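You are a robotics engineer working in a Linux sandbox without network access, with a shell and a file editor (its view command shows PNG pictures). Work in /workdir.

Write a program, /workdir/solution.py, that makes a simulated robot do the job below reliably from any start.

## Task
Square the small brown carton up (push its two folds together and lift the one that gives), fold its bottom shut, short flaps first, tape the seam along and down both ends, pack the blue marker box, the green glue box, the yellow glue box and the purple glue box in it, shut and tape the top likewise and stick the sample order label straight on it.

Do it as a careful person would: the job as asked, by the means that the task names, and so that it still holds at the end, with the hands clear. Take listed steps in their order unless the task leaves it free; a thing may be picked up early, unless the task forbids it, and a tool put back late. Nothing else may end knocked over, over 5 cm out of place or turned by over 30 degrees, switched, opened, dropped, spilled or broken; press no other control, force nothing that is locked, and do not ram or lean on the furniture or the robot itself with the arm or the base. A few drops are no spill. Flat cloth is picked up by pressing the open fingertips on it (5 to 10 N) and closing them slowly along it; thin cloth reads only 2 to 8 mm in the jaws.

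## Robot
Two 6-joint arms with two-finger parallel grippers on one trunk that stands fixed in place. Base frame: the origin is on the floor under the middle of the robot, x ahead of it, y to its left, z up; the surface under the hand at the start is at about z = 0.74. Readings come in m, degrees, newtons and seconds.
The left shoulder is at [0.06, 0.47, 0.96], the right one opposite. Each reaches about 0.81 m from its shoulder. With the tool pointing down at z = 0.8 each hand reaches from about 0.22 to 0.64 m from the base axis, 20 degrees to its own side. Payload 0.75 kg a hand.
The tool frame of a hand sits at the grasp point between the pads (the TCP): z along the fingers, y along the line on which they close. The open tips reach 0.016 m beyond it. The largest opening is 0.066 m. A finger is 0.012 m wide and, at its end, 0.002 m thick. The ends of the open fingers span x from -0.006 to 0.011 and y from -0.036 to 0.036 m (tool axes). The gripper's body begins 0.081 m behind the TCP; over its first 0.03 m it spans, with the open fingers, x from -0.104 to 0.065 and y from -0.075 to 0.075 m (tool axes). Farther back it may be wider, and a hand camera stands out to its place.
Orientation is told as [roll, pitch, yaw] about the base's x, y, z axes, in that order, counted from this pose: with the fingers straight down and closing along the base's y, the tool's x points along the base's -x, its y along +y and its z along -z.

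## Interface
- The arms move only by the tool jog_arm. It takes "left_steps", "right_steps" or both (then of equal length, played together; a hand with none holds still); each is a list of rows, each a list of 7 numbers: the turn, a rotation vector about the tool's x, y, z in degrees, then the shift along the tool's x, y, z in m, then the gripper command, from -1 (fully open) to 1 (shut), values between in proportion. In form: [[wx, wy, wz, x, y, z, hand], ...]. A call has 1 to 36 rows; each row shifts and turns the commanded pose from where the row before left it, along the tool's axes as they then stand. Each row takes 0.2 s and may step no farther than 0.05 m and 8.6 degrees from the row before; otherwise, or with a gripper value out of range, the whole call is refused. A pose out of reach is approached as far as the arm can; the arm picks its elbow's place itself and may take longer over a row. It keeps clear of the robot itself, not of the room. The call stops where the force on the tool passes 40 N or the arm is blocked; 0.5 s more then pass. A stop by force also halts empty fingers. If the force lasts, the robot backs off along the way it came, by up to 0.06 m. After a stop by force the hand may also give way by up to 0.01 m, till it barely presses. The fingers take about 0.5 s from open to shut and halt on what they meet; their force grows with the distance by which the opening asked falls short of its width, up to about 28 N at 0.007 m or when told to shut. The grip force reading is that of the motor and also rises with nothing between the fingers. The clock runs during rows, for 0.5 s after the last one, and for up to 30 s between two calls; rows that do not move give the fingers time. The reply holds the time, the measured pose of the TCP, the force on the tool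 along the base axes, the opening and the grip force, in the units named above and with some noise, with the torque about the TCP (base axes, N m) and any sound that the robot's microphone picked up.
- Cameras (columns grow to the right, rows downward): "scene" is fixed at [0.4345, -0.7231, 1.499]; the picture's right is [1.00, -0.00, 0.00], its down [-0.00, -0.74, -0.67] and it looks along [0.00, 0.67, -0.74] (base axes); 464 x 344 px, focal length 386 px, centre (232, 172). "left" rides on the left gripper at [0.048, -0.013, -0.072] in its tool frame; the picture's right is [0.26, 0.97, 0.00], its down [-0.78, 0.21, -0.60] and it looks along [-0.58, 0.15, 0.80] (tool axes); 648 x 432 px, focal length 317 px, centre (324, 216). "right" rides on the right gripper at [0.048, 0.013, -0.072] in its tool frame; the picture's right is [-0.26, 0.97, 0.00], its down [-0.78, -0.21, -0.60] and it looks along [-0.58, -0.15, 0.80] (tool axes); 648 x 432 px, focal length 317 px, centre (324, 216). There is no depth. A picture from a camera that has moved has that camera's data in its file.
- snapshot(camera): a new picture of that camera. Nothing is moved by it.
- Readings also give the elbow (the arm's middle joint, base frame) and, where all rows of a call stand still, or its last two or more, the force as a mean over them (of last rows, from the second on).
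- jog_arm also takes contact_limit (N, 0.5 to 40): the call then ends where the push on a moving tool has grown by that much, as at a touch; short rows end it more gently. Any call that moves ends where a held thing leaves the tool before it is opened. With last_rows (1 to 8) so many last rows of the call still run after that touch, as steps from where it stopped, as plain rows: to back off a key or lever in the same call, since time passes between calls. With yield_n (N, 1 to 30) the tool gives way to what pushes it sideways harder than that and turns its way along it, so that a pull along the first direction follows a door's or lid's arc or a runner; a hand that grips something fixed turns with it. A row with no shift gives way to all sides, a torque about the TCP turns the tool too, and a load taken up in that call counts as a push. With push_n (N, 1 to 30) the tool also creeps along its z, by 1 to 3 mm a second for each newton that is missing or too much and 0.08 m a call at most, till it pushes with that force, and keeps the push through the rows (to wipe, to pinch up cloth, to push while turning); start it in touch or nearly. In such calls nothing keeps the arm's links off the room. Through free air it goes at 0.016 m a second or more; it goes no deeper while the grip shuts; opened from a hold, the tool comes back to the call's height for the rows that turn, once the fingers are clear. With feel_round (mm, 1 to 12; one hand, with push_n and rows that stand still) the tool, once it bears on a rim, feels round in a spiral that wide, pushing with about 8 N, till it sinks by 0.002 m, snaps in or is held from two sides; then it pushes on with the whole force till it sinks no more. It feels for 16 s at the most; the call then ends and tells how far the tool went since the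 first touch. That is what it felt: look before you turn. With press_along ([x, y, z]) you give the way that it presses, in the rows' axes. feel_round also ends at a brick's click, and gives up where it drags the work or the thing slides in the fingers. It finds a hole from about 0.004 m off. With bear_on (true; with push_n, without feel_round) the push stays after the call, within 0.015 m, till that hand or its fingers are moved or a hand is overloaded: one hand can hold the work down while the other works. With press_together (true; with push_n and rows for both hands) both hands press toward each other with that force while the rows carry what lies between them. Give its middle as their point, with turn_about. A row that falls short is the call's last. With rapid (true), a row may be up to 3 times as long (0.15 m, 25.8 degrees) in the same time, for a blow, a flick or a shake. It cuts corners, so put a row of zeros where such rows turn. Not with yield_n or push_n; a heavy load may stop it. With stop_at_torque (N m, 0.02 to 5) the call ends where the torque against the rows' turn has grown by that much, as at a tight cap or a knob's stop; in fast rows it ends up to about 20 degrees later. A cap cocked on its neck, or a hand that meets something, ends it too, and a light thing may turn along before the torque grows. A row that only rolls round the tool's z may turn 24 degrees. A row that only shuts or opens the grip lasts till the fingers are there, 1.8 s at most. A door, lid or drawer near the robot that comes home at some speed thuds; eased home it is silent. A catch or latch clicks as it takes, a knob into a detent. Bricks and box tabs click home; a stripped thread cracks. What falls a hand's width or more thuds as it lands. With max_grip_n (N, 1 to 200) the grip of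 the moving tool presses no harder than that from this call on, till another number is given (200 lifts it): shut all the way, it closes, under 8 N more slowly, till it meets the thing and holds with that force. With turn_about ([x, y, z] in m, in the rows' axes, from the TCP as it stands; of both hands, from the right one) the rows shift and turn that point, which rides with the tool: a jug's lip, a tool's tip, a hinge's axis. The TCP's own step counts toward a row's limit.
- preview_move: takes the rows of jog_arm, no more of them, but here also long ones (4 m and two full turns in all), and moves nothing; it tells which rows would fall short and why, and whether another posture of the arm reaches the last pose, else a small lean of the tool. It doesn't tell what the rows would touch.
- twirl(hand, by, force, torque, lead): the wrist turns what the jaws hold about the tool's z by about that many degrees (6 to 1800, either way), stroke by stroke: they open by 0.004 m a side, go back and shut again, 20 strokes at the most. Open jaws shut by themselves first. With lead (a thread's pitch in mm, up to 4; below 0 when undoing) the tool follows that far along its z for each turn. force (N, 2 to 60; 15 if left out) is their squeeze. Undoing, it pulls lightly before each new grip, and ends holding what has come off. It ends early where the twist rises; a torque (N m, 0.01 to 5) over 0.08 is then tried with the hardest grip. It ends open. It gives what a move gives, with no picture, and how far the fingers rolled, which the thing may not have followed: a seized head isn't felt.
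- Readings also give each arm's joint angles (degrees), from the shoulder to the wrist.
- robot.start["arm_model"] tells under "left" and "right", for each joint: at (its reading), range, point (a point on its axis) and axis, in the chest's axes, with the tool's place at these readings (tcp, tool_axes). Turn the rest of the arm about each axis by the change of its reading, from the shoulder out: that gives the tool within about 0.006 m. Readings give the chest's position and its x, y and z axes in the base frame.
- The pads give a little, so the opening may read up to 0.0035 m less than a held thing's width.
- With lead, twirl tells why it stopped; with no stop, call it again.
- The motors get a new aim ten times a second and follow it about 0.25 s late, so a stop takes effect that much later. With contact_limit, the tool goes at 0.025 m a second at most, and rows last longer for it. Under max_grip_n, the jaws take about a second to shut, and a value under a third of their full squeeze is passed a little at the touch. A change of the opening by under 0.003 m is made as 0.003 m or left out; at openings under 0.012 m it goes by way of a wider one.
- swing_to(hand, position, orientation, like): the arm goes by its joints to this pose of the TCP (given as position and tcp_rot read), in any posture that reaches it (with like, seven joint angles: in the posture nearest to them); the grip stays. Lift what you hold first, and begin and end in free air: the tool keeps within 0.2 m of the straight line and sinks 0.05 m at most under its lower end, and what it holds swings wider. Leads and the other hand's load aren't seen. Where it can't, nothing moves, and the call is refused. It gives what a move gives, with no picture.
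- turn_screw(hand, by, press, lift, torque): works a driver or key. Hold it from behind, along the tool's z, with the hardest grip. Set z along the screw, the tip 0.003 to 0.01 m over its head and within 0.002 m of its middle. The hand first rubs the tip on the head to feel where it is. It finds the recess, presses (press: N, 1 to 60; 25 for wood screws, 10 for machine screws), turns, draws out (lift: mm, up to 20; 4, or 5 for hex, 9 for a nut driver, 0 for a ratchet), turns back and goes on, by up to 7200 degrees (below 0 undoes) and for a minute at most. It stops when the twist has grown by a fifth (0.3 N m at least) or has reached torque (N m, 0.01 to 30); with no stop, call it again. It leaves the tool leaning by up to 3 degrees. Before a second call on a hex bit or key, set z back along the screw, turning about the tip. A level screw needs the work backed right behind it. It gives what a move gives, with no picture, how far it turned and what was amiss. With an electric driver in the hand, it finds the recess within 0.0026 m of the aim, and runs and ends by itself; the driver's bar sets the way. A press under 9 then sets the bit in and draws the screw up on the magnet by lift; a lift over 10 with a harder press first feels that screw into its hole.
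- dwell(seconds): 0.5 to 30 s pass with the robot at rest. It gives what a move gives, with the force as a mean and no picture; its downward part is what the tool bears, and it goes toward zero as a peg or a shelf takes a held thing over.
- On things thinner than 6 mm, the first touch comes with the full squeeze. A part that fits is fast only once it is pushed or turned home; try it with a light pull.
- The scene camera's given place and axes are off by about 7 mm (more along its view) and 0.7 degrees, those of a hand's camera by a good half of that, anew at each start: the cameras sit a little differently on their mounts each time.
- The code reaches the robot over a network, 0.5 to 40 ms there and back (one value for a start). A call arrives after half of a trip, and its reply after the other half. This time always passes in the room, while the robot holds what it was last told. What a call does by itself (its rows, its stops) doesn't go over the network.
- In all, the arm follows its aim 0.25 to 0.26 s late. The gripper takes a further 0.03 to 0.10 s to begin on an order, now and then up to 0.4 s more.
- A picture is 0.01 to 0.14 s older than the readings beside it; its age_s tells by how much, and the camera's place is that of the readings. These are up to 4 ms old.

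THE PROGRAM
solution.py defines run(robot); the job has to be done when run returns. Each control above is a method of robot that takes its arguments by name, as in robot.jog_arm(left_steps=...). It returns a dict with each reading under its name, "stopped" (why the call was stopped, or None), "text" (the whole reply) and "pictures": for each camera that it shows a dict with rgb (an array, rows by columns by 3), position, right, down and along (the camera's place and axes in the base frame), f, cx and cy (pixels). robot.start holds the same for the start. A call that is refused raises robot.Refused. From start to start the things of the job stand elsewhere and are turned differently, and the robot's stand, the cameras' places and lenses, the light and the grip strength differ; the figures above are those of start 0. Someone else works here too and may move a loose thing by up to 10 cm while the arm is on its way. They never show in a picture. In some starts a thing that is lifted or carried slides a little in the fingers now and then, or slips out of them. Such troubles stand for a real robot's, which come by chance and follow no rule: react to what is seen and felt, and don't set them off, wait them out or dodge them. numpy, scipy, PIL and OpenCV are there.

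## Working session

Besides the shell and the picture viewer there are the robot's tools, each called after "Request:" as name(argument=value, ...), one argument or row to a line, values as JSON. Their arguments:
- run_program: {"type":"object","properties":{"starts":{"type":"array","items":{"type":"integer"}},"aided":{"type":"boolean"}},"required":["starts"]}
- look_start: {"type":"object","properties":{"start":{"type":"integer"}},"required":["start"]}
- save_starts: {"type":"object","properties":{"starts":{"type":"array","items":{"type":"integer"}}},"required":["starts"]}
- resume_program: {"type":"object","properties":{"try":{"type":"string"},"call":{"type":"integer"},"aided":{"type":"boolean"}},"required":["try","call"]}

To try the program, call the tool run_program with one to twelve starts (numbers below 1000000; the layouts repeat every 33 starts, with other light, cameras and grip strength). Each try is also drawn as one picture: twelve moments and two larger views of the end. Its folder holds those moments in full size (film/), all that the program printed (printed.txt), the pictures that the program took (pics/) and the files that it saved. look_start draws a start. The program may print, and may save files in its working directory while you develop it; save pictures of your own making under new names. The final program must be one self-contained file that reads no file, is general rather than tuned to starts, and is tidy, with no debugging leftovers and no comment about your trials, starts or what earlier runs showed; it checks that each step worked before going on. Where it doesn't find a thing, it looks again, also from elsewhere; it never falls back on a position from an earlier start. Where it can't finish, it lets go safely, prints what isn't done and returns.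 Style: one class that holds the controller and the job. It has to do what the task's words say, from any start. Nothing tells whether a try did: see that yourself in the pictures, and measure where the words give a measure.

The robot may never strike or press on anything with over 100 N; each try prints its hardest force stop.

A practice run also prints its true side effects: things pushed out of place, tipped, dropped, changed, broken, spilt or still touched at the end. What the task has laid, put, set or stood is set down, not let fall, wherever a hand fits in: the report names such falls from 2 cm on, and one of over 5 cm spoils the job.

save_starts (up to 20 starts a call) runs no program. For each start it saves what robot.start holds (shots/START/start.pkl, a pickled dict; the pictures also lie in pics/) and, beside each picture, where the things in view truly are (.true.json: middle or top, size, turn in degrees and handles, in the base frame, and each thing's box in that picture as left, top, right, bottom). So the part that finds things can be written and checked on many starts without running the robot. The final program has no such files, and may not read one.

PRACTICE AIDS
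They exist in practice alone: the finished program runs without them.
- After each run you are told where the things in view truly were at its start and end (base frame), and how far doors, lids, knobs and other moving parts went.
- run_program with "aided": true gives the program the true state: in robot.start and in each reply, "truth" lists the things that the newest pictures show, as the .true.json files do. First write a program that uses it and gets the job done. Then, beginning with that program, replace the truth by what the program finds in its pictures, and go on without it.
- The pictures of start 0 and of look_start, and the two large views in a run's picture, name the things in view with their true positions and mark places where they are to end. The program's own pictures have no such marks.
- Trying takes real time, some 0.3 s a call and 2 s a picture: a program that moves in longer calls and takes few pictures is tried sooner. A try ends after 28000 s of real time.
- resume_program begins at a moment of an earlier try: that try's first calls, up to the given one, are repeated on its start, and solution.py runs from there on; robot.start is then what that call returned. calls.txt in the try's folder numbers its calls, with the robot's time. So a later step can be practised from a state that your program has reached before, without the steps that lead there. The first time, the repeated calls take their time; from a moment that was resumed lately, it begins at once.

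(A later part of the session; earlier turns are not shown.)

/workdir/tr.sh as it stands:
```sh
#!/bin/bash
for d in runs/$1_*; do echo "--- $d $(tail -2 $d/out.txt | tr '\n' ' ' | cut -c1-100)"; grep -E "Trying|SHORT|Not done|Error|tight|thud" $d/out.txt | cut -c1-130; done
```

Request:
run_program(
  starts=[412,413,414,415,416,417,418,419,420,421,422,423],
  aided=true,
)

```text
start 412: the program ran to its end; ended at 1081 s after 583 calls; force stops 0; side effects: none; picture: runs/147_start412/film.png
truly, at the start (base frame, m): blue marker box middle [0.513, 0.247, 0.76], turned -163.0 degrees; small brown carton inside top [0.341, 0.009, 0.828], turned -86.0 degrees; green glue box middle [0.459, 0.397, 0.761], turned 104.0 degrees; yellow glue box middle [0.355, 0.188, 0.754], turned 1.0 degrees; sample order label middle [0.447, -0.393, 0.815], turned -77.0 degrees; small brown carton front bottom flap middle [0.292, 0.006, 0.742], turned to 0.0 degrees (shut 90.0, open 0.0); small brown carton left bottom flap middle [0.293, 0.041, 0.749], turned to 0.0 degrees (shut 90.0, open 0.0); small brown carton left wall middle [0.383, 0.048, 0.749], turned to 2.0 degrees (shut 90.0, open 0.0); small brown carton back wall middle [0.398, -0.157, 0.752], turned to 178.0 degrees (shut 90.0, open 0.0); small brown carton back bottom flap middle [0.304, -0.164, 0.752], turned to 0.0 degrees (shut 90.0, open 0.0); small brown carton front top flap middle [0.479, 0.02, 0.742], turned to 0.0 degrees (shut 90.0, open 0.0); small brown carton left top flap middle [0.473, 0.054, 0.749], turned to 0.0 degrees (shut 90.0, open 0.0); small brown carton back top flap middle [0.492, -0.15, 0.752], turned to 0.0 degrees (shut 90.0, open 0.0); label feeder middle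 [0.472, -0.387, 0.777], turned -77.0 degrees
truly, at the end (base frame, m): small brown carton middle [0.35, -0.141, 0.792], turned 160.0 degrees; sample order label middle [0.365, -0.097, 0.845], turned -110.0 degrees; label feeder middle [0.472, -0.387, 0.777], turned -77.0 degrees; blue tape gun middle [0.399, -0.569, 0.769], turned 21.0 degrees; small brown carton front top flap middle [0.365, -0.1, 0.843], turned to 90.6 degrees (shut 90.0, open 0.0); small brown carton left top flap middle [0.452, -0.087, 0.829], turned to 103.6 degrees (shut 90.0, open 0.0)
truly, parts that move: small brown carton front bottom flap turns from 90 (shut) to 0 (open) degrees: 0 at the start, -1.2 to 90.7 on the way, 90.2 at the end; small brown carton left bottom flap turns from 90 (shut) to 0 (open) degrees: 0 at the start, -0.6 to 172 on the way, 89.9 at the end; small brown carton left wall turns from 90 (shut) to 0 (open) degrees: 2 at the start, 2 to 133.5 on the way, 88.1 at the end; small brown carton back wall turns from 90 (shut) to 0 (open) degrees: 178 at the start, 46.5 to 178 on the way, 91.9 at the end; small brown carton back bottom flap turns from 90 (shut) to 0 (open) degrees: 0 at the start, 0 to 90.7 on the way, 90.2 at the end; small brown carton front top flap turns from 90 (shut) to 0 (open) degrees: 0 at the start, -38.7 to 90.6 on the way, 90.6 at the end; small brown carton left top flap turns from 90 (shut) to 0 (open) degrees: 0 at the start, -40.8 to 172 on the way, 103.6 at the end; small brown carton back top flap turns from 90 (shut) to 0 (open) degrees: 0 at the start, -43.6 to 90.6 on the way, 90.5 at the end

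start 413: the program ran to its end; ended at 1050 s after 536 calls; force stops 0; side effects: none; picture: runs/147_start413/film.png
truly, at the start (base frame, m): small brown carton middle [0.48, 0.025, 0.742], turned -90.0 degrees; blue marker box middle [0.672, 0.212, 0.76], turned -71.0 degrees; small brown carton inside top [0.435, 0.025, 0.828], turned -90.0 degrees; green glue box middle [0.517, 0.35, 0.761], turned 107.0 degrees; yellow glue box middle [0.646, 0.37, 0.754], turned 76.0 degrees; purple glue box middle [0.385, 0.357, 0.754], turned -45.0 degrees; sample order label middle [0.575, -0.36, 0.815], turned -90.0 degrees; small brown carton back bottom flap middle [0.386, -0.145, 0.752], turned to 0.0 degrees (shut 90.0, open 0.0); small brown carton right bottom flap middle [0.39, -0.18, 0.745], turned to -0.0 degrees (shut 90.0, open 0.0); small brown carton front bottom flap middle [0.386, 0.025, 0.742], turned to 0.0 degrees (shut 90.0, open 0.0); small brown carton left bottom flap middle [0.39, 0.06, 0.749], turned to 0.0 degrees (shut 90.0, open 0.0); small brown carton back wall middle [0.48, -0.145, 0.752], turned to 178.0 degrees (shut 90.0, open 0.0); small brown carton right wall middle [0.48, -0.18, 0.745], turned to 2.0 degrees (shut 90.0, open 0.0); small brown carton left wall middle [0.48, 0.06, 0.749], turned to 2.0 degrees (shut 90.0, open 0.0); small brown carton back top flap middle [0.574, -0.145, 0.752], turned to 0.0 degrees (shut 90.0, open 0.0); small brown carton front top flap middle [0.574, 0.025, 0.742], turned to 0.0 degrees (shut 90.0, open 0.0)
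truly, at the end (base frame, m): small brown carton middle [0.339, -0.121, 0.792], turned 157.0 degrees; sample order label middle [0.355, -0.079, 0.845], turned -113.0 degrees; blue tape gun middle [0.493, -0.5, 0.769], turned 10.0 degrees; label feeder middle [0.601, -0.36, 0.777], turned -90.0 degrees; small brown carton front top flap middle [0.356, -0.081, 0.843], turned to 90.7 degrees (shut 90.0, open 0.0)
truly, parts that move: small brown carton back bottom flap turns from 90 (shut) to 0 (open) degrees: 0 at the start, 0 to 90.7 on the way, 90.2 at the end; small brown carton right bottom flap turns from 90 (shut) to 0 (open) degrees: -0 at the start, -0.5 to 172 on the way, 90 at the end; small brown carton front bottom flap turns from 90 (shut) to 0 (open) degrees: 0 at the start, -1.1 to 90.7 on the way, 90.2 at the end; small brown carton left bottom flap turns from 90 (shut) to 0 (open) degrees: 0 at the start, -0.6 to 172 on the way, 90 at the end; small brown carton back wall turns from 90 (shut) to 0 (open) degrees: 178 at the start, 45.6 to 178 on the way, 91.5 at the end; small brown carton right wall turns from 90 (shut) to 0 (open) degrees: 2 at the start, 2 to 134.4 on the way, 88.5 at the end; small brown carton left wall turns from 90 (shut) to 0 (open) degrees: 2 at the start, 2 to 134.4 on the way, 88.5 at the end; small brown carton back top flap turns from 90 (shut) to 0 (open) degrees: 0 at the start, -46.5 to 90.7 on the way, 90.6 at the end

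start 414: the program ran to its end; ended at 1056 s after 562 calls; force stops 0; side effects: none; picture: runs/147_start414/film.png
truly, at the start (base frame, m): small brown carton middle [0.458, -0.087, 0.742], turned -108.0 degrees; blue marker box middle [0.488, 0.144, 0.76], turned -14.0 degrees; small brown carton inside top [0.415, -0.074, 0.828], turned -108.0 degrees; green glue box middle [0.5, 0.256, 0.761], turned 5.0 degrees; yellow glue box middle [0.329, 0.15, 0.754], turned -118.0 degrees; purple glue box middle [0.327, 0.3, 0.754], turned 59.0 degrees; sample order label middle [0.59, -0.379, 0.815], turned -125.0 degrees; small brown carton back bottom flap middle [0.317, -0.221, 0.752], turned to 0.0 degrees (shut 90.0, open 0.0); small brown carton back wall middle [0.406, -0.249, 0.752], turned to 178.0 degrees (shut 90.0, open 0.0); small brown carton front bottom flap middle [0.369, -0.059, 0.742], turned to 0.0 degrees (shut 90.0, open 0.0); small brown carton left bottom flap middle [0.383, -0.027, 0.749], turned to 0.0 degrees (shut 90.0, open 0.0); small brown carton left wall middle [0.469, -0.054, 0.749], turned to 2.0 degrees (shut 90.0, open 0.0); small brown carton back top flap middle [0.495, -0.278, 0.752], turned to 0.0 degrees (shut 90.0, open 0.0); small brown carton front top flap middle [0.547, -0.116, 0.742], turned to 0.0 degrees (shut 90.0, open 0.0); small brown carton left top flap middle [0.554, -0.081, 0.749], turned to 0.0 degrees (shut 90.0, open 0.0)
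truly, at the end (base frame, m): small brown carton middle [0.353, -0.135, 0.792], turned 161.0 degrees; sample order label middle [0.364, -0.091, 0.845], turned -108.0 degrees; small brown carton front top flap middle [0.367, -0.094, 0.843], turned to 90.6 degrees (shut 90.0, open 0.0); label feeder middle [0.612, -0.394, 0.777], turned -125.0 degrees
truly, parts that move: small brown carton back bottom flap turns from 90 (shut) to 0 (open) degrees: 0 at the start, 0 to 90.6 on the way, 90.2 at the end; small brown carton back wall turns from 90 (shut) to 0 (open) degrees: 178 at the start, 46.4 to 178 on the way, 92.1 at the end; small brown carton front bottom flap turns from 90 (shut) to 0 (open) degrees: 0 at the start, 0 to 90.6 on the way, 90.2 at the end; small brown carton left bottom flap turns from 90 (shut) to 0 (open) degrees: 0 at the start, 0 to 172 on the way, 89.9 at the end; small brown carton left wall turns from 90 (shut) to 0 (open) degrees: 2 at the start, 2 to 133.6 on the way, 87.9 at the end; small brown carton back top flap turns from 90 (shut) to 0 (open) degrees: 0 at the start, -42.3 to 90.6 on the way, 90.5 at the end; small brown carton front top flap turns from 90 (shut) to 0 (open) degrees: 0 at the start, -39 to 90.6 on the way, 90.6 at the end; small brown carton left top flap turns from 90 (shut) to 0 (open) degrees: 0 at the start, -40.8 to 172 on the way, 103.9 at the end

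start 415: the program ran to its end; ended at 506 s after 340 calls; force stops 0; side effects: none; picture: runs/147_start415/film.png
truly, at the start (base frame, m): small brown carton middle [0.497, 0.063, 0.742], turned -90.0 degrees; blue marker box middle [0.605, 0.361, 0.76], turned -74.0 degrees; small brown carton inside top [0.452, 0.063, 0.828], turned -90.0 degrees; green glue box middle [0.49, 0.497, 0.761], turned 82.0 degrees; yellow glue box middle [0.521, 0.241, 0.754], turned 3.0 degrees; purple glue box middle [0.461, 0.324, 0.754], turned -174.0 degrees; sample order label middle [0.69, -0.281, 0.815], turned -75.0 degrees; small brown carton back bottom flap middle [0.404, -0.107, 0.752], turned to 0.0 degrees (shut 90.0, open 0.0); small brown carton front bottom flap middle [0.403, 0.063, 0.742], turned to 0.0 degrees (shut 90.0, open 0.0); small brown carton back wall middle [0.498, -0.107, 0.752], turned to 178.0 degrees (shut 90.0, open 0.0); small brown carton left bottom flap middle [0.407, 0.098, 0.749], turned to 0.0 degrees (shut 90.0, open 0.0); small brown carton left wall middle [0.497, 0.098, 0.749], turned to 2.0 degrees (shut 90.0, open 0.0); small brown carton back top flap middle [0.591, -0.106, 0.752], turned to 0.0 degrees (shut 90.0, open 0.0); small brown carton front top flap middle [0.591, 0.064, 0.742], turned to 0.0 degrees (shut 90.0, open 0.0); small brown carton left top flap middle [0.587, 0.099, 0.749], turned to 0.0 degrees (shut 90.0, open 0.0)
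truly, at the end (base frame, m): small brown carton middle [0.497, 0.063, 0.742], turned -90.0 degrees; blue marker box middle [0.605, 0.361, 0.76], turned -74.0 degrees; small brown carton inside top [0.452, 0.063, 0.828], turned -90.0 degrees; green glue box middle [0.49, 0.497, 0.761], turned 82.0 degrees; yellow glue box middle [0.521, 0.241, 0.754], turned 3.0 degrees; purple glue box middle [0.461, 0.324, 0.754], turned -174.0 degrees; sample order label middle [0.69, -0.281, 0.815], turned -75.0 degrees
truly, parts that move: small brown carton back bottom flap turns from 90 (shut) to 0 (open) degrees: 0 at the start, 0 to 0 on the way, 0 at the end; small brown carton front bottom flap turns from 90 (shut) to 0 (open) degrees: 0 at the start, 0 to 0 on the way, 0 at the end; small brown carton back wall turns from 90 (shut) to 0 (open) degrees: 178 at the start, 178 to 178 on the way, 178 at the end; small brown carton left bottom flap turns from 90 (shut) to 0 (open) degrees: 0 at the start, 0 to 0 on the way, 0 at the end; small brown carton left wall turns from 90 (shut) to 0 (open) degrees: 2 at the start, 2 to 2 on the way, 2 at the end; small brown carton back top flap turns from 90 (shut) to 0 (open) degrees: 0 at the start, 0 to 0 on the way, 0 at the end; small brown carton front top flap turns from 90 (shut) to 0 (open) degrees: 0 at the start, 0 to 0 on the way, 0 at the end; small brown carton left top flap turns from 90 (shut) to 0 (open) degrees: 0 at the start, 0 to 0 on the way, 0 at the end

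start 416: the program ran to its end; ended at 1107 s after 594 calls; force stops 0; side effects: none; picture: runs/147_start416/film.png
truly, at the start (base frame, m): small brown carton middle [0.376, 0.113, 0.742], turned -89.0 degrees; blue marker box middle [0.53, 0.312, 0.76], turned -22.0 degrees; small brown carton inside top [0.331, 0.112, 0.828], turned -89.0 degrees; green glue box middle [0.513, 0.431, 0.761], turned -23.0 degrees; yellow glue box middle [0.481, 0.542, 0.754], turned -37.0 degrees; purple glue box middle [0.292, 0.341, 0.754], turned 33.0 degrees; sample order label middle [0.365, -0.249, 0.815], turned -93.0 degrees; small brown carton back bottom flap middle [0.285, -0.059, 0.752], turned to 0.0 degrees (shut 90.0, open 0.0); small brown carton front bottom flap middle [0.282, 0.111, 0.742], turned to 0.0 degrees (shut 90.0, open 0.0); small brown carton back wall middle [0.379, -0.057, 0.752], turned to 178.0 degrees (shut 90.0, open 0.0); small brown carton left bottom flap middle [0.285, 0.146, 0.749], turned to 0.0 degrees (shut 90.0, open 0.0); small brown carton left wall middle [0.375, 0.148, 0.749], turned to 2.0 degrees (shut 90.0, open 0.0); small brown carton back top flap middle [0.473, -0.055, 0.752], turned to 0.0 degrees (shut 90.0, open 0.0); small brown carton front top flap middle [0.47, 0.115, 0.742], turned to 0.0 degrees (shut 90.0, open 0.0); small brown carton left top flap middle [0.465, 0.15, 0.749], turned to 0.0 degrees (shut 90.0, open 0.0); label feeder middle [0.391, -0.251, 0.777], turned -93.0 degrees
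truly, at the end (base frame, m): small brown carton middle [0.356, -0.132, 0.792], turned 159.0 degrees; sample order label middle [0.37, -0.089, 0.844], turned -110.0 degrees; blue tape gun middle [0.438, -0.397, 0.769], turned -3.0 degrees; label feeder middle [0.391, -0.251, 0.777], turned -93.0 degrees; small brown carton front top flap middle [0.372, -0.092, 0.842], turned to 90.7 degrees (shut 90.0, open 0.0)
truly, parts that move: small brown carton back bottom flap turns from 90 (shut) to 0 (open) degrees: 0 at the start, 0 to 90.8 on the way, 90.3 at the end; small brown carton front bottom flap turns from 90 (shut) to 0 (open) degrees: 0 at the start, 0 to 90.8 on the way, 90.2 at the end; small brown carton back wall turns from 90 (shut) to 0 (open) degrees: 178 at the start, 47.5 to 178 on the way, 91.3 at the end; small brown carton left bottom flap turns from 90 (shut) to 0 (open) degrees: 0 at the start, -0.7 to 172 on the way, 89.9 at the end; small brown carton left wall turns from 90 (shut) to 0 (open) degrees: 2 at the start, 2 to 132.5 on the way, 88.7 at the end; small brown carton back top flap turns from 90 (shut) to 0 (open) degrees: 0 at the start, -41.5 to 90.8 on the way, 90.7 at the end; small brown carton front top flap turns from 90 (shut) to 0 (open) degrees: 0 at the start, -40.8 to 90.8 on the way, 90.7 at the end; small brown carton left top flap turns from 90 (shut) to 0 (open) degrees: 0 at the start, -37.5 to 171.6 on the way, 103.8 at the end

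start 417: the program ran to its end; ended at 1076 s after 573 calls; force stops 0; side effects: none; picture: runs/147_start417/film.png
truly, at the start (base frame, m): small brown carton middle [0.38, -0.025, 0.742], turned -90.0 degrees; blue marker box middle [0.554, 0.145, 0.76], turned -157.0 degrees; small brown carton inside top [0.335, -0.025, 0.828], turned -90.0 degrees; green glue box middle [0.468, 0.357, 0.761], turned 169.0 degrees; yellow glue box middle [0.288, 0.213, 0.754], turned 124.0 degrees; purple glue box middle [0.284, 0.333, 0.754], turned 168.0 degrees; sample order label middle [0.475, -0.41, 0.815], turned -90.0 degrees; small brown carton back wall middle [0.38, -0.195, 0.752], turned to 178.0 degrees (shut 90.0, open 0.0); small brown carton back bottom flap middle [0.286, -0.195, 0.752], turned to 0.0 degrees (shut 90.0, open 0.0); small brown carton front bottom flap middle [0.286, -0.025, 0.742], turned to 0.0 degrees (shut 90.0, open 0.0); small brown carton left wall middle [0.38, 0.01, 0.749], turned to 2.0 degrees (shut 90.0, open 0.0); small brown carton left bottom flap middle [0.29, 0.01, 0.749], turned to 0.0 degrees (shut 90.0, open 0.0); small brown carton back top flap middle [0.474, -0.195, 0.752], turned to 0.0 degrees (shut 90.0, open 0.0); small brown carton front top flap middle [0.474, -0.025, 0.742], turned to 0.0 degrees (shut 90.0, open 0.0); small brown carton left top flap middle [0.47, 0.01, 0.749], turned to 0.0 degrees (shut 90.0, open 0.0); label feeder middle [0.501, -0.41, 0.777], turned -90.0 degrees
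truly, at the end (base frame, m): small brown carton middle [0.359, -0.136, 0.792], turned 159.0 degrees; sample order label middle [0.371, -0.092, 0.845], turned -111.0 degrees; label feeder middle [0.501, -0.41, 0.777], turned -90.0 degrees; blue tape gun middle [0.423, -0.544, 0.769], turned 1.0 degrees; small brown carton front top flap middle [0.375, -0.095, 0.843], turned to 90.6 degrees (shut 90.0, open 0.0)
truly, parts that move: small brown carton back wall turns from 90 (shut) to 0 (open) degrees: 178 at the start, 45 to 178 on the way, 92.2 at the end; small brown carton back bottom flap turns from 90 (shut) to 0 (open) degrees: 0 at the start, 0 to 90.6 on the way, 90.2 at the end; small brown carton front bottom flap turns from 90 (shut) to 0 (open) degrees: 0 at the start, 0 to 90.6 on the way, 90.2 at the end; small brown carton left wall turns from 90 (shut) to 0 (open) degrees: 2 at the start, 2 to 135 on the way, 87.8 at the end; small brown carton left bottom flap turns from 90 (shut) to 0 (open) degrees: 0 at the start, -0.5 to 172 on the way, 89.9 at the end; small brown carton back top flap turns from 90 (shut) to 0 (open) degrees: 0 at the start, -41.8 to 90.6 on the way, 90.5 at the end; small brown carton front top flap turns from 90 (shut) to 0 (open) degrees: 0 at the start, -41.7 to 90.6 on the way, 90.6 at the end; small brown carton left top flap turns from 90 (shut) to 0 (open) degrees: 0 at the start, -38.7 to 172 on the way, 103.5 at the end

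start 418: the program ran to its end; ended at 718 s after 363 calls; force stops 0; side effects: sample gun on the floor; picture: runs/147_start418/film.png
truly, at the start (base frame, m): blue marker box middle [0.536, 0.323, 0.76], turned 87.0 degrees; small brown carton inside top [0.335, 0.125, 0.828], turned -90.0 degrees; green glue box middle [0.475, 0.524, 0.761], turned -72.0 degrees; yellow glue box middle [0.436, 0.326, 0.754], turned 143.0 degrees; purple glue box middle [0.24, 0.461, 0.754], turned 119.0 degrees; sample order label middle [0.475, -0.26, 0.815], turned -90.0 degrees; small brown carton back bottom flap middle [0.286, -0.045, 0.752], turned to 0.0 degrees (shut 90.0, open 0.0); small brown carton front bottom flap middle [0.286, 0.125, 0.742], turned to 0.0 degrees (shut 90.0, open 0.0); small brown carton back wall middle [0.38, -0.045, 0.752], turned to 178.0 degrees (shut 90.0, open 0.0); small brown carton left bottom flap middle [0.29, 0.16, 0.749], turned to 0.0 degrees (shut 90.0, open 0.0); small brown carton left wall middle [0.38, 0.16, 0.749], turned to 2.0 degrees (shut 90.0, open 0.0); small brown carton back top flap middle [0.474, -0.045, 0.752], turned to 0.0 degrees (shut 90.0, open 0.0); small brown carton front top flap middle [0.474, 0.125, 0.742], turned to 0.0 degrees (shut 90.0, open 0.0); small brown carton left top flap middle [0.47, 0.16, 0.749], turned to 0.0 degrees (shut 90.0, open 0.0); label feeder middle [0.501, -0.26, 0.777], turned -90.0 degrees
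truly, at the end (base frame, m): small brown carton middle [0.335, -0.133, 0.876], turned -19.0 degrees; blue marker box middle [0.382, 0.562, 0.76], turned 90.0 degrees; small brown carton inside top [0.363, -0.051, 0.921], turned -19.0 degrees; green glue box middle [0.475, 0.524, 0.761], turned -72.0 degrees; yellow glue box middle [0.303, 0.553, 0.754], turned 89.0 degrees; purple glue box middle [0.24, 0.461, 0.754], turned 119.0 degrees; sample order label middle [0.475, -0.26, 0.815], turned -90.0 degrees; small brown carton front bottom flap middle [0.349, -0.092, 0.927], turned to 90.6 degrees (shut 90.0, open 0.0); label feeder middle [0.501, -0.26, 0.777], turned -90.0 degrees; small brown carton right wall middle [0.481, -0.091, 0.876], turned to 88.1 degrees (shut 90.0, open 0.0); small brown carton back bottom flap middle [0.382, -0.011, 0.927], turned to 90.6 degrees (shut 90.0, open 0.0); small brown carton left bottom flap middle [0.289, -0.027, 0.913], turned to 104.1 degrees (shut 90.0, open 0.0); small brown carton front top flap middle [0.335, -0.132, 0.783], turned to 1.3 degrees (shut 90.0, open 0.0)
truly, parts that move: small brown carton back bottom flap turns from 90 (shut) to 0 (open) degrees: 0 at the start, 0 to 90.7 on the way, 90.6 at the end; small brown carton front bottom flap turns from 90 (shut) to 0 (open) degrees: 0 at the start, -0.4 to 90.7 on the way, 90.6 at the end; small brown carton back wall turns from 90 (shut) to 0 (open) degrees: 178 at the start, 47.1 to 178 on the way, 91.9 at the end; small brown carton left bottom flap turns from 90 (shut) to 0 (open) degrees: 0 at the start, 0 to 172 on the way, 104.1 at the end; small brown carton left wall turns from 90 (shut) to 0 (open) degrees: 2 at the start, 2 to 132.9 on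 the way, 88.1 at the end; small brown carton back top flap turns from 90 (shut) to 0 (open) degrees: 0 at the start, -0.5 to 1.7 on the way, 1.2 at the end; small brown carton front top flap turns from 90 (shut) to 0 (open) degrees: 0 at the start, 0 to 3.1 on the way, 1.3 at the end; small brown carton left top flap turns from 90 (shut) to 0 (open) degrees: 0 at the start, 0 to 0 on the way, 0 at the end

start 419: the program ran to its end; ended at 1036 s after 569 calls; force stops 0; side effects: none; picture: runs/147_start419/film.png
truly, at the start (base frame, m): blue marker box middle [0.491, 0.222, 0.76], turned 139.0 degrees; small brown carton inside top [0.429, -0.023, 0.828], turned -102.0 degrees; green glue box middle [0.488, 0.455, 0.761], turned 14.0 degrees; yellow glue box middle [0.315, 0.192, 0.754], turned -123.0 degrees; purple glue box middle [0.353, 0.383, 0.754], turned 86.0 degrees; sample order label middle [0.617, -0.342, 0.815], turned -103.0 degrees; small brown carton left bottom flap middle [0.392, 0.021, 0.749], turned to 0.0 degrees (shut 90.0, open 0.0); small brown carton front bottom flap middle [0.381, -0.012, 0.742], turned to 0.0 degrees (shut 90.0, open 0.0); small brown carton left wall middle [0.48, 0.002, 0.749], turned to 2.0 degrees (shut 90.0, open 0.0); small brown carton back bottom flap middle [0.344, -0.178, 0.752], turned to 0.0 degrees (shut 90.0, open 0.0); small brown carton right bottom flap middle [0.341, -0.214, 0.745], turned to -0.0 degrees (shut 90.0, open 0.0); small brown carton back wall middle [0.436, -0.198, 0.752], turned to 178.0 degrees (shut 90.0, open 0.0); small brown carton left top flap middle [0.568, -0.017, 0.749], turned to 0.0 degrees (shut 90.0, open 0.0); small brown carton right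 wall middle [0.429, -0.233, 0.745], turned to 2.0 degrees (shut 90.0, open 0.0); small brown carton front top flap middle [0.564, -0.052, 0.742], turned to 0.0 degrees (shut 90.0, open 0.0); small brown carton back top flap middle [0.528, -0.218, 0.752], turned to 0.0 degrees (shut 90.0, open 0.0)
truly, at the end (base frame, m): small brown carton middle [0.343, -0.132, 0.792], turned 157.0 degrees; sample order label middle [0.356, -0.087, 0.845], turned -112.0 degrees; blue tape gun middle [0.443, -0.509, 0.769], turned 0.0 degrees; small brown carton front top flap middle [0.36, -0.092, 0.843], turned to 90.6 degrees (shut 90.0, open 0.0)
truly, parts that move: small brown carton left bottom flap turns from 90 (shut) to 0 (open) degrees: 0 at the start, -0.3 to 172 on the way, 89.9 at the end; small brown carton front bottom flap turns from 90 (shut) to 0 (open) degrees: 0 at the start, -1.6 to 90.6 on the way, 90.2 at the end; small brown carton left wall turns from 90 (shut) to 0 (open) degrees: 2 at the start, 2 to 135 on the way, 87.8 at the end; small brown carton back bottom flap turns from 90 (shut) to 0 (open) degrees: 0 at the start, -1.3 to 90.6 on the way, 90.2 at the end; small brown carton right bottom flap turns from 90 (shut) to 0 (open) degrees: -0 at the start, -1.1 to 167.7 on the way, 89.8 at the end; small brown carton back wall turns from 90 (shut) to 0 (open) degrees: 178 at the start, 45 to 178 on the way, 92.2 at the end; small brown carton left top flap turns from 90 (shut) to 0 (open) degrees: 0 at the start, -41.1 to 172 on the way, 103 at the end; small brown carton right wall turns from 90 (shut) to 0 (open) degrees: 2 at the start, 2 to 135 on the way, 87.8 at the end

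start 420: the program ran to its end; ended at 1253 s after 658 calls; force stops 0; side effects: none; picture: runs/147_start420/film.png
truly, at the start (base frame, m): small brown carton middle [0.359, -0.008, 0.742], turned -78.0 degrees; blue marker box middle [0.407, 0.415, 0.76], turned 31.0 degrees; small brown carton inside top [0.315, -0.017, 0.828], turned -78.0 degrees; green glue box middle [0.604, 0.195, 0.761], turned -88.0 degrees; yellow glue box middle [0.338, 0.205, 0.754], turned -96.0 degrees; purple glue box middle [0.241, 0.26, 0.754], turned -118.0 degrees; sample order label middle [0.505, -0.338, 0.815], turned -79.0 degrees; small brown carton back wall middle [0.393, -0.174, 0.752], turned to 178.0 degrees (shut 90.0, open 0.0); small brown carton back bottom flap middle [0.301, -0.193, 0.752], turned to 0.0 degrees (shut 90.0, open 0.0); small brown carton front bottom flap middle [0.267, -0.027, 0.742], turned to 0.0 degrees (shut 90.0, open 0.0); small brown carton left bottom flap middle [0.263, 0.008, 0.749], turned to 0.0 degrees (shut 90.0, open 0.0); small brown carton left wall middle [0.351, 0.027, 0.749], turned to 2.0 degrees (shut 90.0, open 0.0); small brown carton back top flap middle [0.485, -0.155, 0.752], turned to 0.0 degrees (shut 90.0, open 0.0); small brown carton front top flap middle [0.45, 0.012, 0.742], turned to 0.0 degrees (shut 90.0, open 0.0); small brown carton left top flap middle [0.439, 0.045, 0.749], turned to 0.0 degrees (shut 90.0, open 0.0); label feeder middle [0.53, -0.333, 0.777], turned -79.0 degrees
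truly, at the end (base frame, m): small brown carton middle [0.359, -0.137, 0.792], turned 159.0 degrees; sample order label middle [0.374, -0.093, 0.845], turned -111.0 degrees; blue tape gun middle [0.406, -0.524, 0.769], turned 26.0 degrees; label feeder middle [0.53, -0.333, 0.777], turned -79.0 degrees; small brown carton front top flap middle [0.374, -0.097, 0.843], turned to 90.6 degrees (shut 90.0, open 0.0)
truly, parts that move: small brown carton back wall turns from 90 (shut) to 0 (open) degrees: 178 at the start, 47.4 to 178 on the way, 92.2 at the end; small brown carton back bottom flap turns from 90 (shut) to 0 (open) degrees: 0 at the start, 0 to 90.6 on the way, 90.3 at the end; small brown carton front bottom flap turns from 90 (shut) to 0 (open) degrees: 0 at the start, -0.8 to 90.6 on the way, 90.2 at the end; small brown carton left bottom flap turns from 90 (shut) to 0 (open) degrees: 0 at the start, -1 to 172 on the way, 90 at the end; small brown carton left wall turns from 90 (shut) to 0 (open) degrees: 2 at the start, 2 to 132.6 on the way, 87.8 at the end; small brown carton back top flap turns from 90 (shut) to 0 (open) degrees: 0 at the start, -42 to 90.6 on the way, 90.5 at the end; small brown carton front top flap turns from 90 (shut) to 0 (open) degrees: 0 at the start, -40.2 to 90.6 on the way, 90.6 at the end; small brown carton left top flap turns from 90 (shut) to 0 (open) degrees: 0 at the start, -40.1 to 172 on the way, 103.5 at the end

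start 421: the program ran to its end; ended at 1035 s after 559 calls; force stops 0; side effects: none; picture: runs/147_start421/film.png
truly, at the start (base frame, m): small brown carton middle [0.326, -0.019, 0.742], turned -84.0 degrees; blue marker box middle [0.556, 0.132, 0.76], turned -2.0 degrees; small brown carton inside top [0.282, -0.024, 0.828], turned -84.0 degrees; green glue box middle [0.567, 0.332, 0.761], turned -139.0 degrees; yellow glue box middle [0.416, 0.232, 0.754], turned -90.0 degrees; purple glue box middle [0.374, 0.362, 0.754], turned -50.0 degrees; sample order label middle [0.542, -0.38, 0.815], turned -114.0 degrees; small brown carton left wall middle [0.322, 0.016, 0.749], turned to 2.0 degrees (shut 90.0, open 0.0); small brown carton left top flap middle [0.412, 0.025, 0.749], turned to 0.0 degrees (shut 90.0, open 0.0); small brown carton front top flap middle [0.42, -0.009, 0.742], turned to 0.0 degrees (shut 90.0, open 0.0); small brown carton back wall middle [0.344, -0.188, 0.752], turned to 178.0 degrees (shut 90.0, open 0.0); small brown carton left bottom flap middle [0.233, 0.006, 0.749], turned to 0.0 degrees (shut 90.0, open 0.0); small brown carton back top flap middle [0.438, -0.178, 0.752], turned to 0.0 degrees (shut 90.0, open 0.0); small brown carton back bottom flap middle [0.251, -0.198, 0.752], turned to 0.0 degrees (shut 90.0, open 0.0)
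truly, at the end (base frame, m): small brown carton middle [0.35, -0.14, 0.792], turned 159.0 degrees; sample order label middle [0.363, -0.095, 0.845], turned -110.0 degrees; label feeder middle [0.566, -0.391, 0.777], turned -114.0 degrees; small brown carton front top flap middle [0.366, -0.1, 0.843], turned to 90.6 degrees (shut 90.0, open 0.0); blue tape gun middle [0.466, -0.572, 0.769], turned 7.0 degrees; small brown carton left top flap middle [0.453, -0.088, 0.829], turned to 103.8 degrees (shut 90.0, open 0.0)
truly, parts that move: small brown carton left wall turns from 90 (shut) to 0 (open) degrees: 2 at the start, 2 to 135 on the way, 87.8 at the end; small brown carton left top flap turns from 90 (shut) to 0 (open) degrees: 0 at the start, -39.7 to 172 on the way, 103.8 at the end; small brown carton front top flap turns from 90 (shut) to 0 (open) degrees: 0 at the start, -40 to 90.6 on the way, 90.6 at the end; small brown carton back wall turns from 90 (shut) to 0 (open) degrees: 178 at the start, 45 to 178 on the way, 92.2 at the end; small brown carton left bottom flap turns from 90 (shut) to 0 (open) degrees: 0 at the start, -0.2 to 172 on the way, 89.9 at the end; small brown carton back top flap turns from 90 (shut) to 0 (open) degrees: 0 at the start, -41.6 to 90.6 on the way, 90.5 at the end; small brown carton back bottom flap turns from 90 (shut) to 0 (open) degrees: 0 at the start, -0.9 to 90.6 on the way, 90.2 at the end; small brown carton right wall turns from 90 (shut) to 0 (open) degrees: 2 at the start, 2 to 135 on the way, 87.8 at the end

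start 422: the program ran to its end; ended at 1163 s after 620 calls; force stops 0; side effects: none; picture: runs/147_start422/film.png
truly, at the start (base frame, m): small brown carton middle [0.478, -0.049, 0.742], turned -84.0 degrees; blue marker box middle [0.68, 0.209, 0.76], turned -24.0 degrees; small brown carton inside top [0.433, -0.054, 0.828], turned -84.0 degrees; green glue box middle [0.718, 0.331, 0.761], turned 36.0 degrees; yellow glue box middle [0.544, 0.165, 0.754], turned -94.0 degrees; purple glue box middle [0.562, 0.355, 0.754], turned -4.0 degrees; sample order label middle [0.636, -0.388, 0.815], turned -79.0 degrees; small brown carton front bottom flap middle [0.385, -0.059, 0.742], turned to 0.0 degrees (shut 90.0, open 0.0); small brown carton left bottom flap middle [0.385, -0.024, 0.749], turned to 0.0 degrees (shut 90.0, open 0.0); small brown carton back bottom flap middle [0.402, -0.228, 0.752], turned to 0.0 degrees (shut 90.0, open 0.0); small brown carton left wall middle [0.474, -0.015, 0.749], turned to 2.0 degrees (shut 90.0, open 0.0); small brown carton back wall middle [0.496, -0.218, 0.752], turned to 178.0 degrees (shut 90.0, open 0.0); small brown carton left top flap middle [0.564, -0.005, 0.749], turned to 0.0 degrees (shut 90.0, open 0.0); small brown carton front top flap middle [0.571, -0.04, 0.742], turned to 0.0 degrees (shut 90.0, open 0.0); small brown carton back top flap middle [0.589, -0.209, 0.752], turned to 0.0 degrees (shut 90.0, open 0.0)
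truly, at the end (base frame, m): small brown carton middle [0.356, -0.134, 0.792], turned 159.0 degrees; sample order label middle [0.37, -0.092, 0.845], turned -112.0 degrees; small brown carton front top flap middle [0.371, -0.094, 0.843], turned to 90.6 degrees (shut 90.0, open 0.0); blue tape gun middle [0.536, -0.531, 0.769], turned 0.0 degrees
truly, parts that move: small brown carton front bottom flap turns from 90 (shut) to 0 (open) degrees: 0 at the start, -0.2 to 90.7 on the way, 90.2 at the end; small brown carton left bottom flap turns from 90 (shut) to 0 (open) degrees: 0 at the start, 0 to 172 on the way, 89.9 at the end; small brown carton back bottom flap turns from 90 (shut) to 0 (open) degrees: 0 at the start, -0.1 to 90.6 on the way, 90.1 at the end; small brown carton left wall turns from 90 (shut) to 0 (open) degrees: 2 at the start, 2 to 135 on the way, 87.8 at the end; small brown carton back wall turns from 90 (shut) to 0 (open) degrees: 178 at the start, 45 to 178 on the way, 92.2 at the end; small brown carton left top flap turns from 90 (shut) to 0 (open) degrees: 0 at the start, -41.6 to 172 on the way, 103.9 at the end; small brown carton front top flap turns from 90 (shut) to 0 (open) degrees: 0 at the start, -41.4 to 90.6 on the way, 90.6 at the end; small brown carton back top flap turns from 90 (shut) to 0 (open) degrees: 0 at the start, -38.5 to 90.6 on the way, 90.5 at the end

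start 423: the program ran to its end; ended at 1063 s after 565 calls; force stops 0; side effects: none; picture: runs/147_start423/film.png
truly, at the start (base frame, m): small brown carton middle [0.441, -0.055, 0.742], turned -115.0 degrees; blue marker box middle [0.435, 0.393, 0.76], turned -24.0 degrees; small brown carton inside top [0.401, -0.037, 0.828], turned -115.0 degrees; green glue box middle [0.545, 0.193, 0.761], turned 57.0 degrees; yellow glue box middle [0.437, 0.17, 0.754], turned 111.0 degrees; purple glue box middle [0.267, 0.224, 0.754], turned -177.0 degrees; sample order label middle [0.488, -0.4, 0.815], turned -92.0 degrees; small brown carton back bottom flap middle [0.284, -0.17, 0.752], turned to 0.0 degrees (shut 90.0, open 0.0); small brown carton back wall middle [0.369, -0.21, 0.752], turned to 178.0 degrees (shut 90.0, open 0.0); small brown carton front bottom flap middle [0.356, -0.016, 0.742], turned to 0.0 degrees (shut 90.0, open 0.0); small brown carton left bottom flap middle [0.374, 0.014, 0.749], turned to 0.0 degrees (shut 90.0, open 0.0); small brown carton left wall middle [0.456, -0.024, 0.749], turned to 2.0 degrees (shut 90.0, open 0.0); small brown carton back top flap middle [0.454, -0.249, 0.752], turned to 0.0 degrees (shut 90.0, open 0.0); small brown carton front top flap middle [0.526, -0.095, 0.742], turned to 0.0 degrees (shut 90.0, open 0.0); small brown carton left top flap middle [0.537, -0.062, 0.749], turned to 0.0 degrees (shut 90.0, open 0.0); label feeder middle [0.514, -0.401, 0.777], turned -92.0 degrees
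truly, at the end (base frame, m): small brown carton middle [0.363, -0.138, 0.792], turned 162.0 degrees; sample order label middle [0.372, -0.093, 0.845], turned -108.0 degrees; label feeder middle [0.514, -0.401, 0.777], turned -92.0 degrees; blue tape gun middle [0.413, -0.581, 0.769], turned 19.0 degrees; small brown carton front top flap middle [0.377, -0.096, 0.843], turned to 90.6 degrees (shut 90.0, open 0.0)
truly, parts that move: small brown carton back bottom flap turns from 90 (shut) to 0 (open) degrees: 0 at the start, 0 to 90.6 on the way, 90.2 at the end; small brown carton back wall turns from 90 (shut) to 0 (open) degrees: 178 at the start, 46.8 to 178 on the way, 92 at the end; small brown carton front bottom flap turns from 90 (shut) to 0 (open) degrees: 0 at the start, -0.5 to 90.6 on the way, 90.2 at the end; small brown carton left bottom flap turns from 90 (shut) to 0 (open) degrees: 0 at the start, -0.5 to 167.5 on the way, 89.9 at the end; small brown carton left wall turns from 90 (shut) to 0 (open) degrees: 2 at the start, 2 to 133.2 on the way, 88 at the end; small brown carton back top flap turns from 90 (shut) to 0 (open) degrees: 0 at the start, -46.4 to 90.6 on the way, 90.5 at the end; small brown carton front top flap turns from 90 (shut) to 0 (open) degrees: 0 at the start, -37.6 to 90.6 on the way, 90.6 at the end; small brown carton left top flap turns from 90 (shut) to 0 (open) degrees: 0 at the start, -38.9 to 172 on the way, 103.9 at the end
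```

```bash
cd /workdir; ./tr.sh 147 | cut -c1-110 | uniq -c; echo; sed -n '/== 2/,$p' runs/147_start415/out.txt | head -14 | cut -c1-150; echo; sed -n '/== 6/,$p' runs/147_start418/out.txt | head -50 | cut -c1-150
```

```text
      1 --- runs/147_start412 The carton is packed, taped and labelled. time 1081.2 calls 583 
      1   tight right 9
      1 Trying to pack the blue box: the blue is not where it was
      1 --- runs/147_start413 The carton is packed, taped and labelled. time 1050.2 calls 536 
      1   tight left 6
      1   tight right 7
      1 --- runs/147_start414 The carton is packed, taped and labelled. time 1056.0 calls 562 
      1 --- runs/147_start415 Not done: look over the table; make room; square the carton up; stand it on its top; fol
      1 Trying to look over the table: the green is not to be seen
      6 Trying to look over the table: the yellow is not to be seen
      1 Trying to look over the table: the purple is not to be seen
      1 Not done: look over the table; make room; square the carton up; stand it on its top; fold the short bottom fla
      1 --- runs/147_start416 The carton is packed, taped and labelled. time 1106.9 calls 594 
      1   tight right 6
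      1 Trying to tape the top: the tape does not take on the far end
      1 --- runs/147_start417 The carton is packed, taped and labelled. time 1075.9 calls 573 
      1   tight right 9
      1 --- runs/147_start418 Not done: put the gun down; turn the carton over; spread the top flaps; pack the yellow 
      1 Trying to make room: the blue is not where it was
      1   tight right 12
      1     234 heard: thud, thud
      1 Trying to put the gun down: stopped in row 6 (right hand): the held thing left the tool; the commanded pose is
      7 Trying to put the gun down: the gun is not to be seen
      1 Not done: put the gun down; turn the carton over; spread the top flaps; pack the yellow box; pack the purple b
      1 --- runs/147_start419 The carton is packed, taped and labelled. time 1035.5 calls 569 
      1 Trying to pack the purple box: stopped in row 11 (left hand): the force on the tool changed by as much as was 
      1 --- runs/147_start420 The carton is packed, taped and labelled. time 1253.3 calls 658 
      1 Trying to make room: stopped in row 4 (left hand): the held thing left the tool; the commanded pose is now the
      1 Trying to pack the purple box: stopped in row 11 (left hand): the held thing left the tool; the commanded pose
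      1 Trying to stick the label on: the label is not where it was
      1 --- runs/147_start421 The carton is packed, taped and labelled. time 1034.7 calls 559 
      1 --- runs/147_start422 The carton is packed, taped and labelled. time 1163.4 calls 620 
      1 Trying to pack the yellow box: stopped in row 4 (left hand): the held thing left the tool; the commanded pose 
      1 Trying to pack the green box: the green is not where it was
      1 --- runs/147_start423 The carton is packed, taped and labelled. time 1063.1 calls 565 
      1   tight right 8


== 6 tape the bottom n181 t357
  do action [34, 9] [0]
  tight right 12
  conf 184 gun (0,0,1) 205 60
  conf 186 gun (0,1,1) 165 63
  do show_gun [20] [0]
  inspect 195 (5,1,-1,0,3,0) 0.86 196 true roller(-4,-5,1) centre(-4,-4,1)
  do stroke [20] [0, 0]
  conf 199 carton (1,0,1) 74 12
    206 heard: rip
[207] follow 0 R(492,-80,1100) e(-4,3,2) F(13,4,-1) g22| roller(136,-7,-34) model(127,3,-32) B(335,-133,876) y-19 t90 BB91 FB91 LB104 LW88 RB104 
    208 heard: rip
    211 heard: rip
    212 heard: rip, rip
    217 heard: rip, rip, rip, rip
    221 heard: rip
[222] follow 0 R(77,56,1016) e(3,-1,-4) F(-6,3,-1) g22| roller(-135,-13,-23) model(-132,-3,-14) B(334,-135,876) y-19 t90 BB91 FB91 FT3 LB104 LW88 RB10
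    223 heard: rip
    225 heard: snap
  see 230 carton  (366,-45,-18,89,83,100,86,100) moved(0,2,0) err(1,6,1) 0.99 202
[232] end B(335,-133,876) y-19 t90 BB91 FB91 LB104 LW88 RB104 
== 7 put the gun down n232 t471
  do action [50, 0.025, -9] [0]
STOP 234 stopped in row 6 (right hand): the held thing left the tool; the commanded pose is now the measured one
    234 heard: thud, thud
Trying to put the gun down: stopped in row 6 (right hand): the held thing left the tool; the commanded pose is now the measured on
  see 244 gun NOT (389,-475,-137) moved(0,0,0) err(33,-66,52) 0.00 0 0.00 0 upended 5
  see 248 gun NOT (389,-475,-137) moved(0,0,0) err(33,-66,52) 0.00 0 0.00 0 upended 5
  see 252 gun NOT (389,-475,-137) moved(0,0,0) err(33,-66,52) 0.04 12 0.00 0 upended 5
Trying to put the gun down: the gun is not to be seen
  see 261 gun NOT (389,-475,-137) moved(0,0,0) err(33,-66,52) 0.00 0 0.00 0 upended 5
  see 265 gun NOT (389,-475,-137) moved(0,0,0) err(33,-66,52) 0.00 0 0.00 0 upended 5
  see 269 gun NOT (389,-475,-137) moved(0,0,0) err(33,-66,52) 0.04 13 0.00 0 upended 5
Trying to put the gun down: the gun is not to be seen
  see 278 gun NOT (389,-475,-137) moved(0,0,0) err(33,-66,52) 0.00 0 0.00 0 upended 5
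  see 282 gun NOT (389,-475,-137) moved(0,0,0) err(33,-66,52) 0.00 0 0.00 0 upended 5
  see 286 gun NOT (389,-475,-137) moved(0,0,0) err(33,-66,52) 0.04 13 0.00 0 upended 5
Trying to put the gun down: the gun is not to be seen
  see 295 gun NOT (389,-475,-137) moved(0,0,0) err(33,-66,52) 0.00 0 0.00 0 upended 5
  see 299 gun NOT (389,-475,-137) moved(0,0,0) err(33,-66,52) 0.00 0 0.00 0 upended 5
  see 303 gun NOT (389,-475,-137) moved(0,0,0) err(33,-66,52) 0.04 13 0.00 0 upended 5
Trying to put the gun down: the gun is not to be seen
  see 312 gun NOT (389,-475,-137) moved(0,0,0) err(33,-66,52) 0.00 0 0.00 0 upended 5
  see 316 gun NOT (389,-475,-137) moved(0,0,0) err(33,-66,52) 0.00 0 0.00 0 upended 5
  see 320 gun NOT (389,-475,-137) moved(0,0,0) err(33,-66,52) 0.04 12 0.00 0 upended 5
Trying to put the gun down: the gun is not to be seen
  see 329 gun NOT (389,-475,-137) moved(0,0,0) err(33,-66,52) 0.00 0 0.00 0 upended 5
  see 333 gun NOT (389,-475,-137) moved(0,0,0) err(33,-66,52) 0.00 0 0.00 0 upended 5
  see 337 gun NOT (389,-475,-137) moved(0,0,0) err(33,-66,52) 0.03 12 0.00 0 upended 5
Trying to put the gun down: the gun is not to be seen
```

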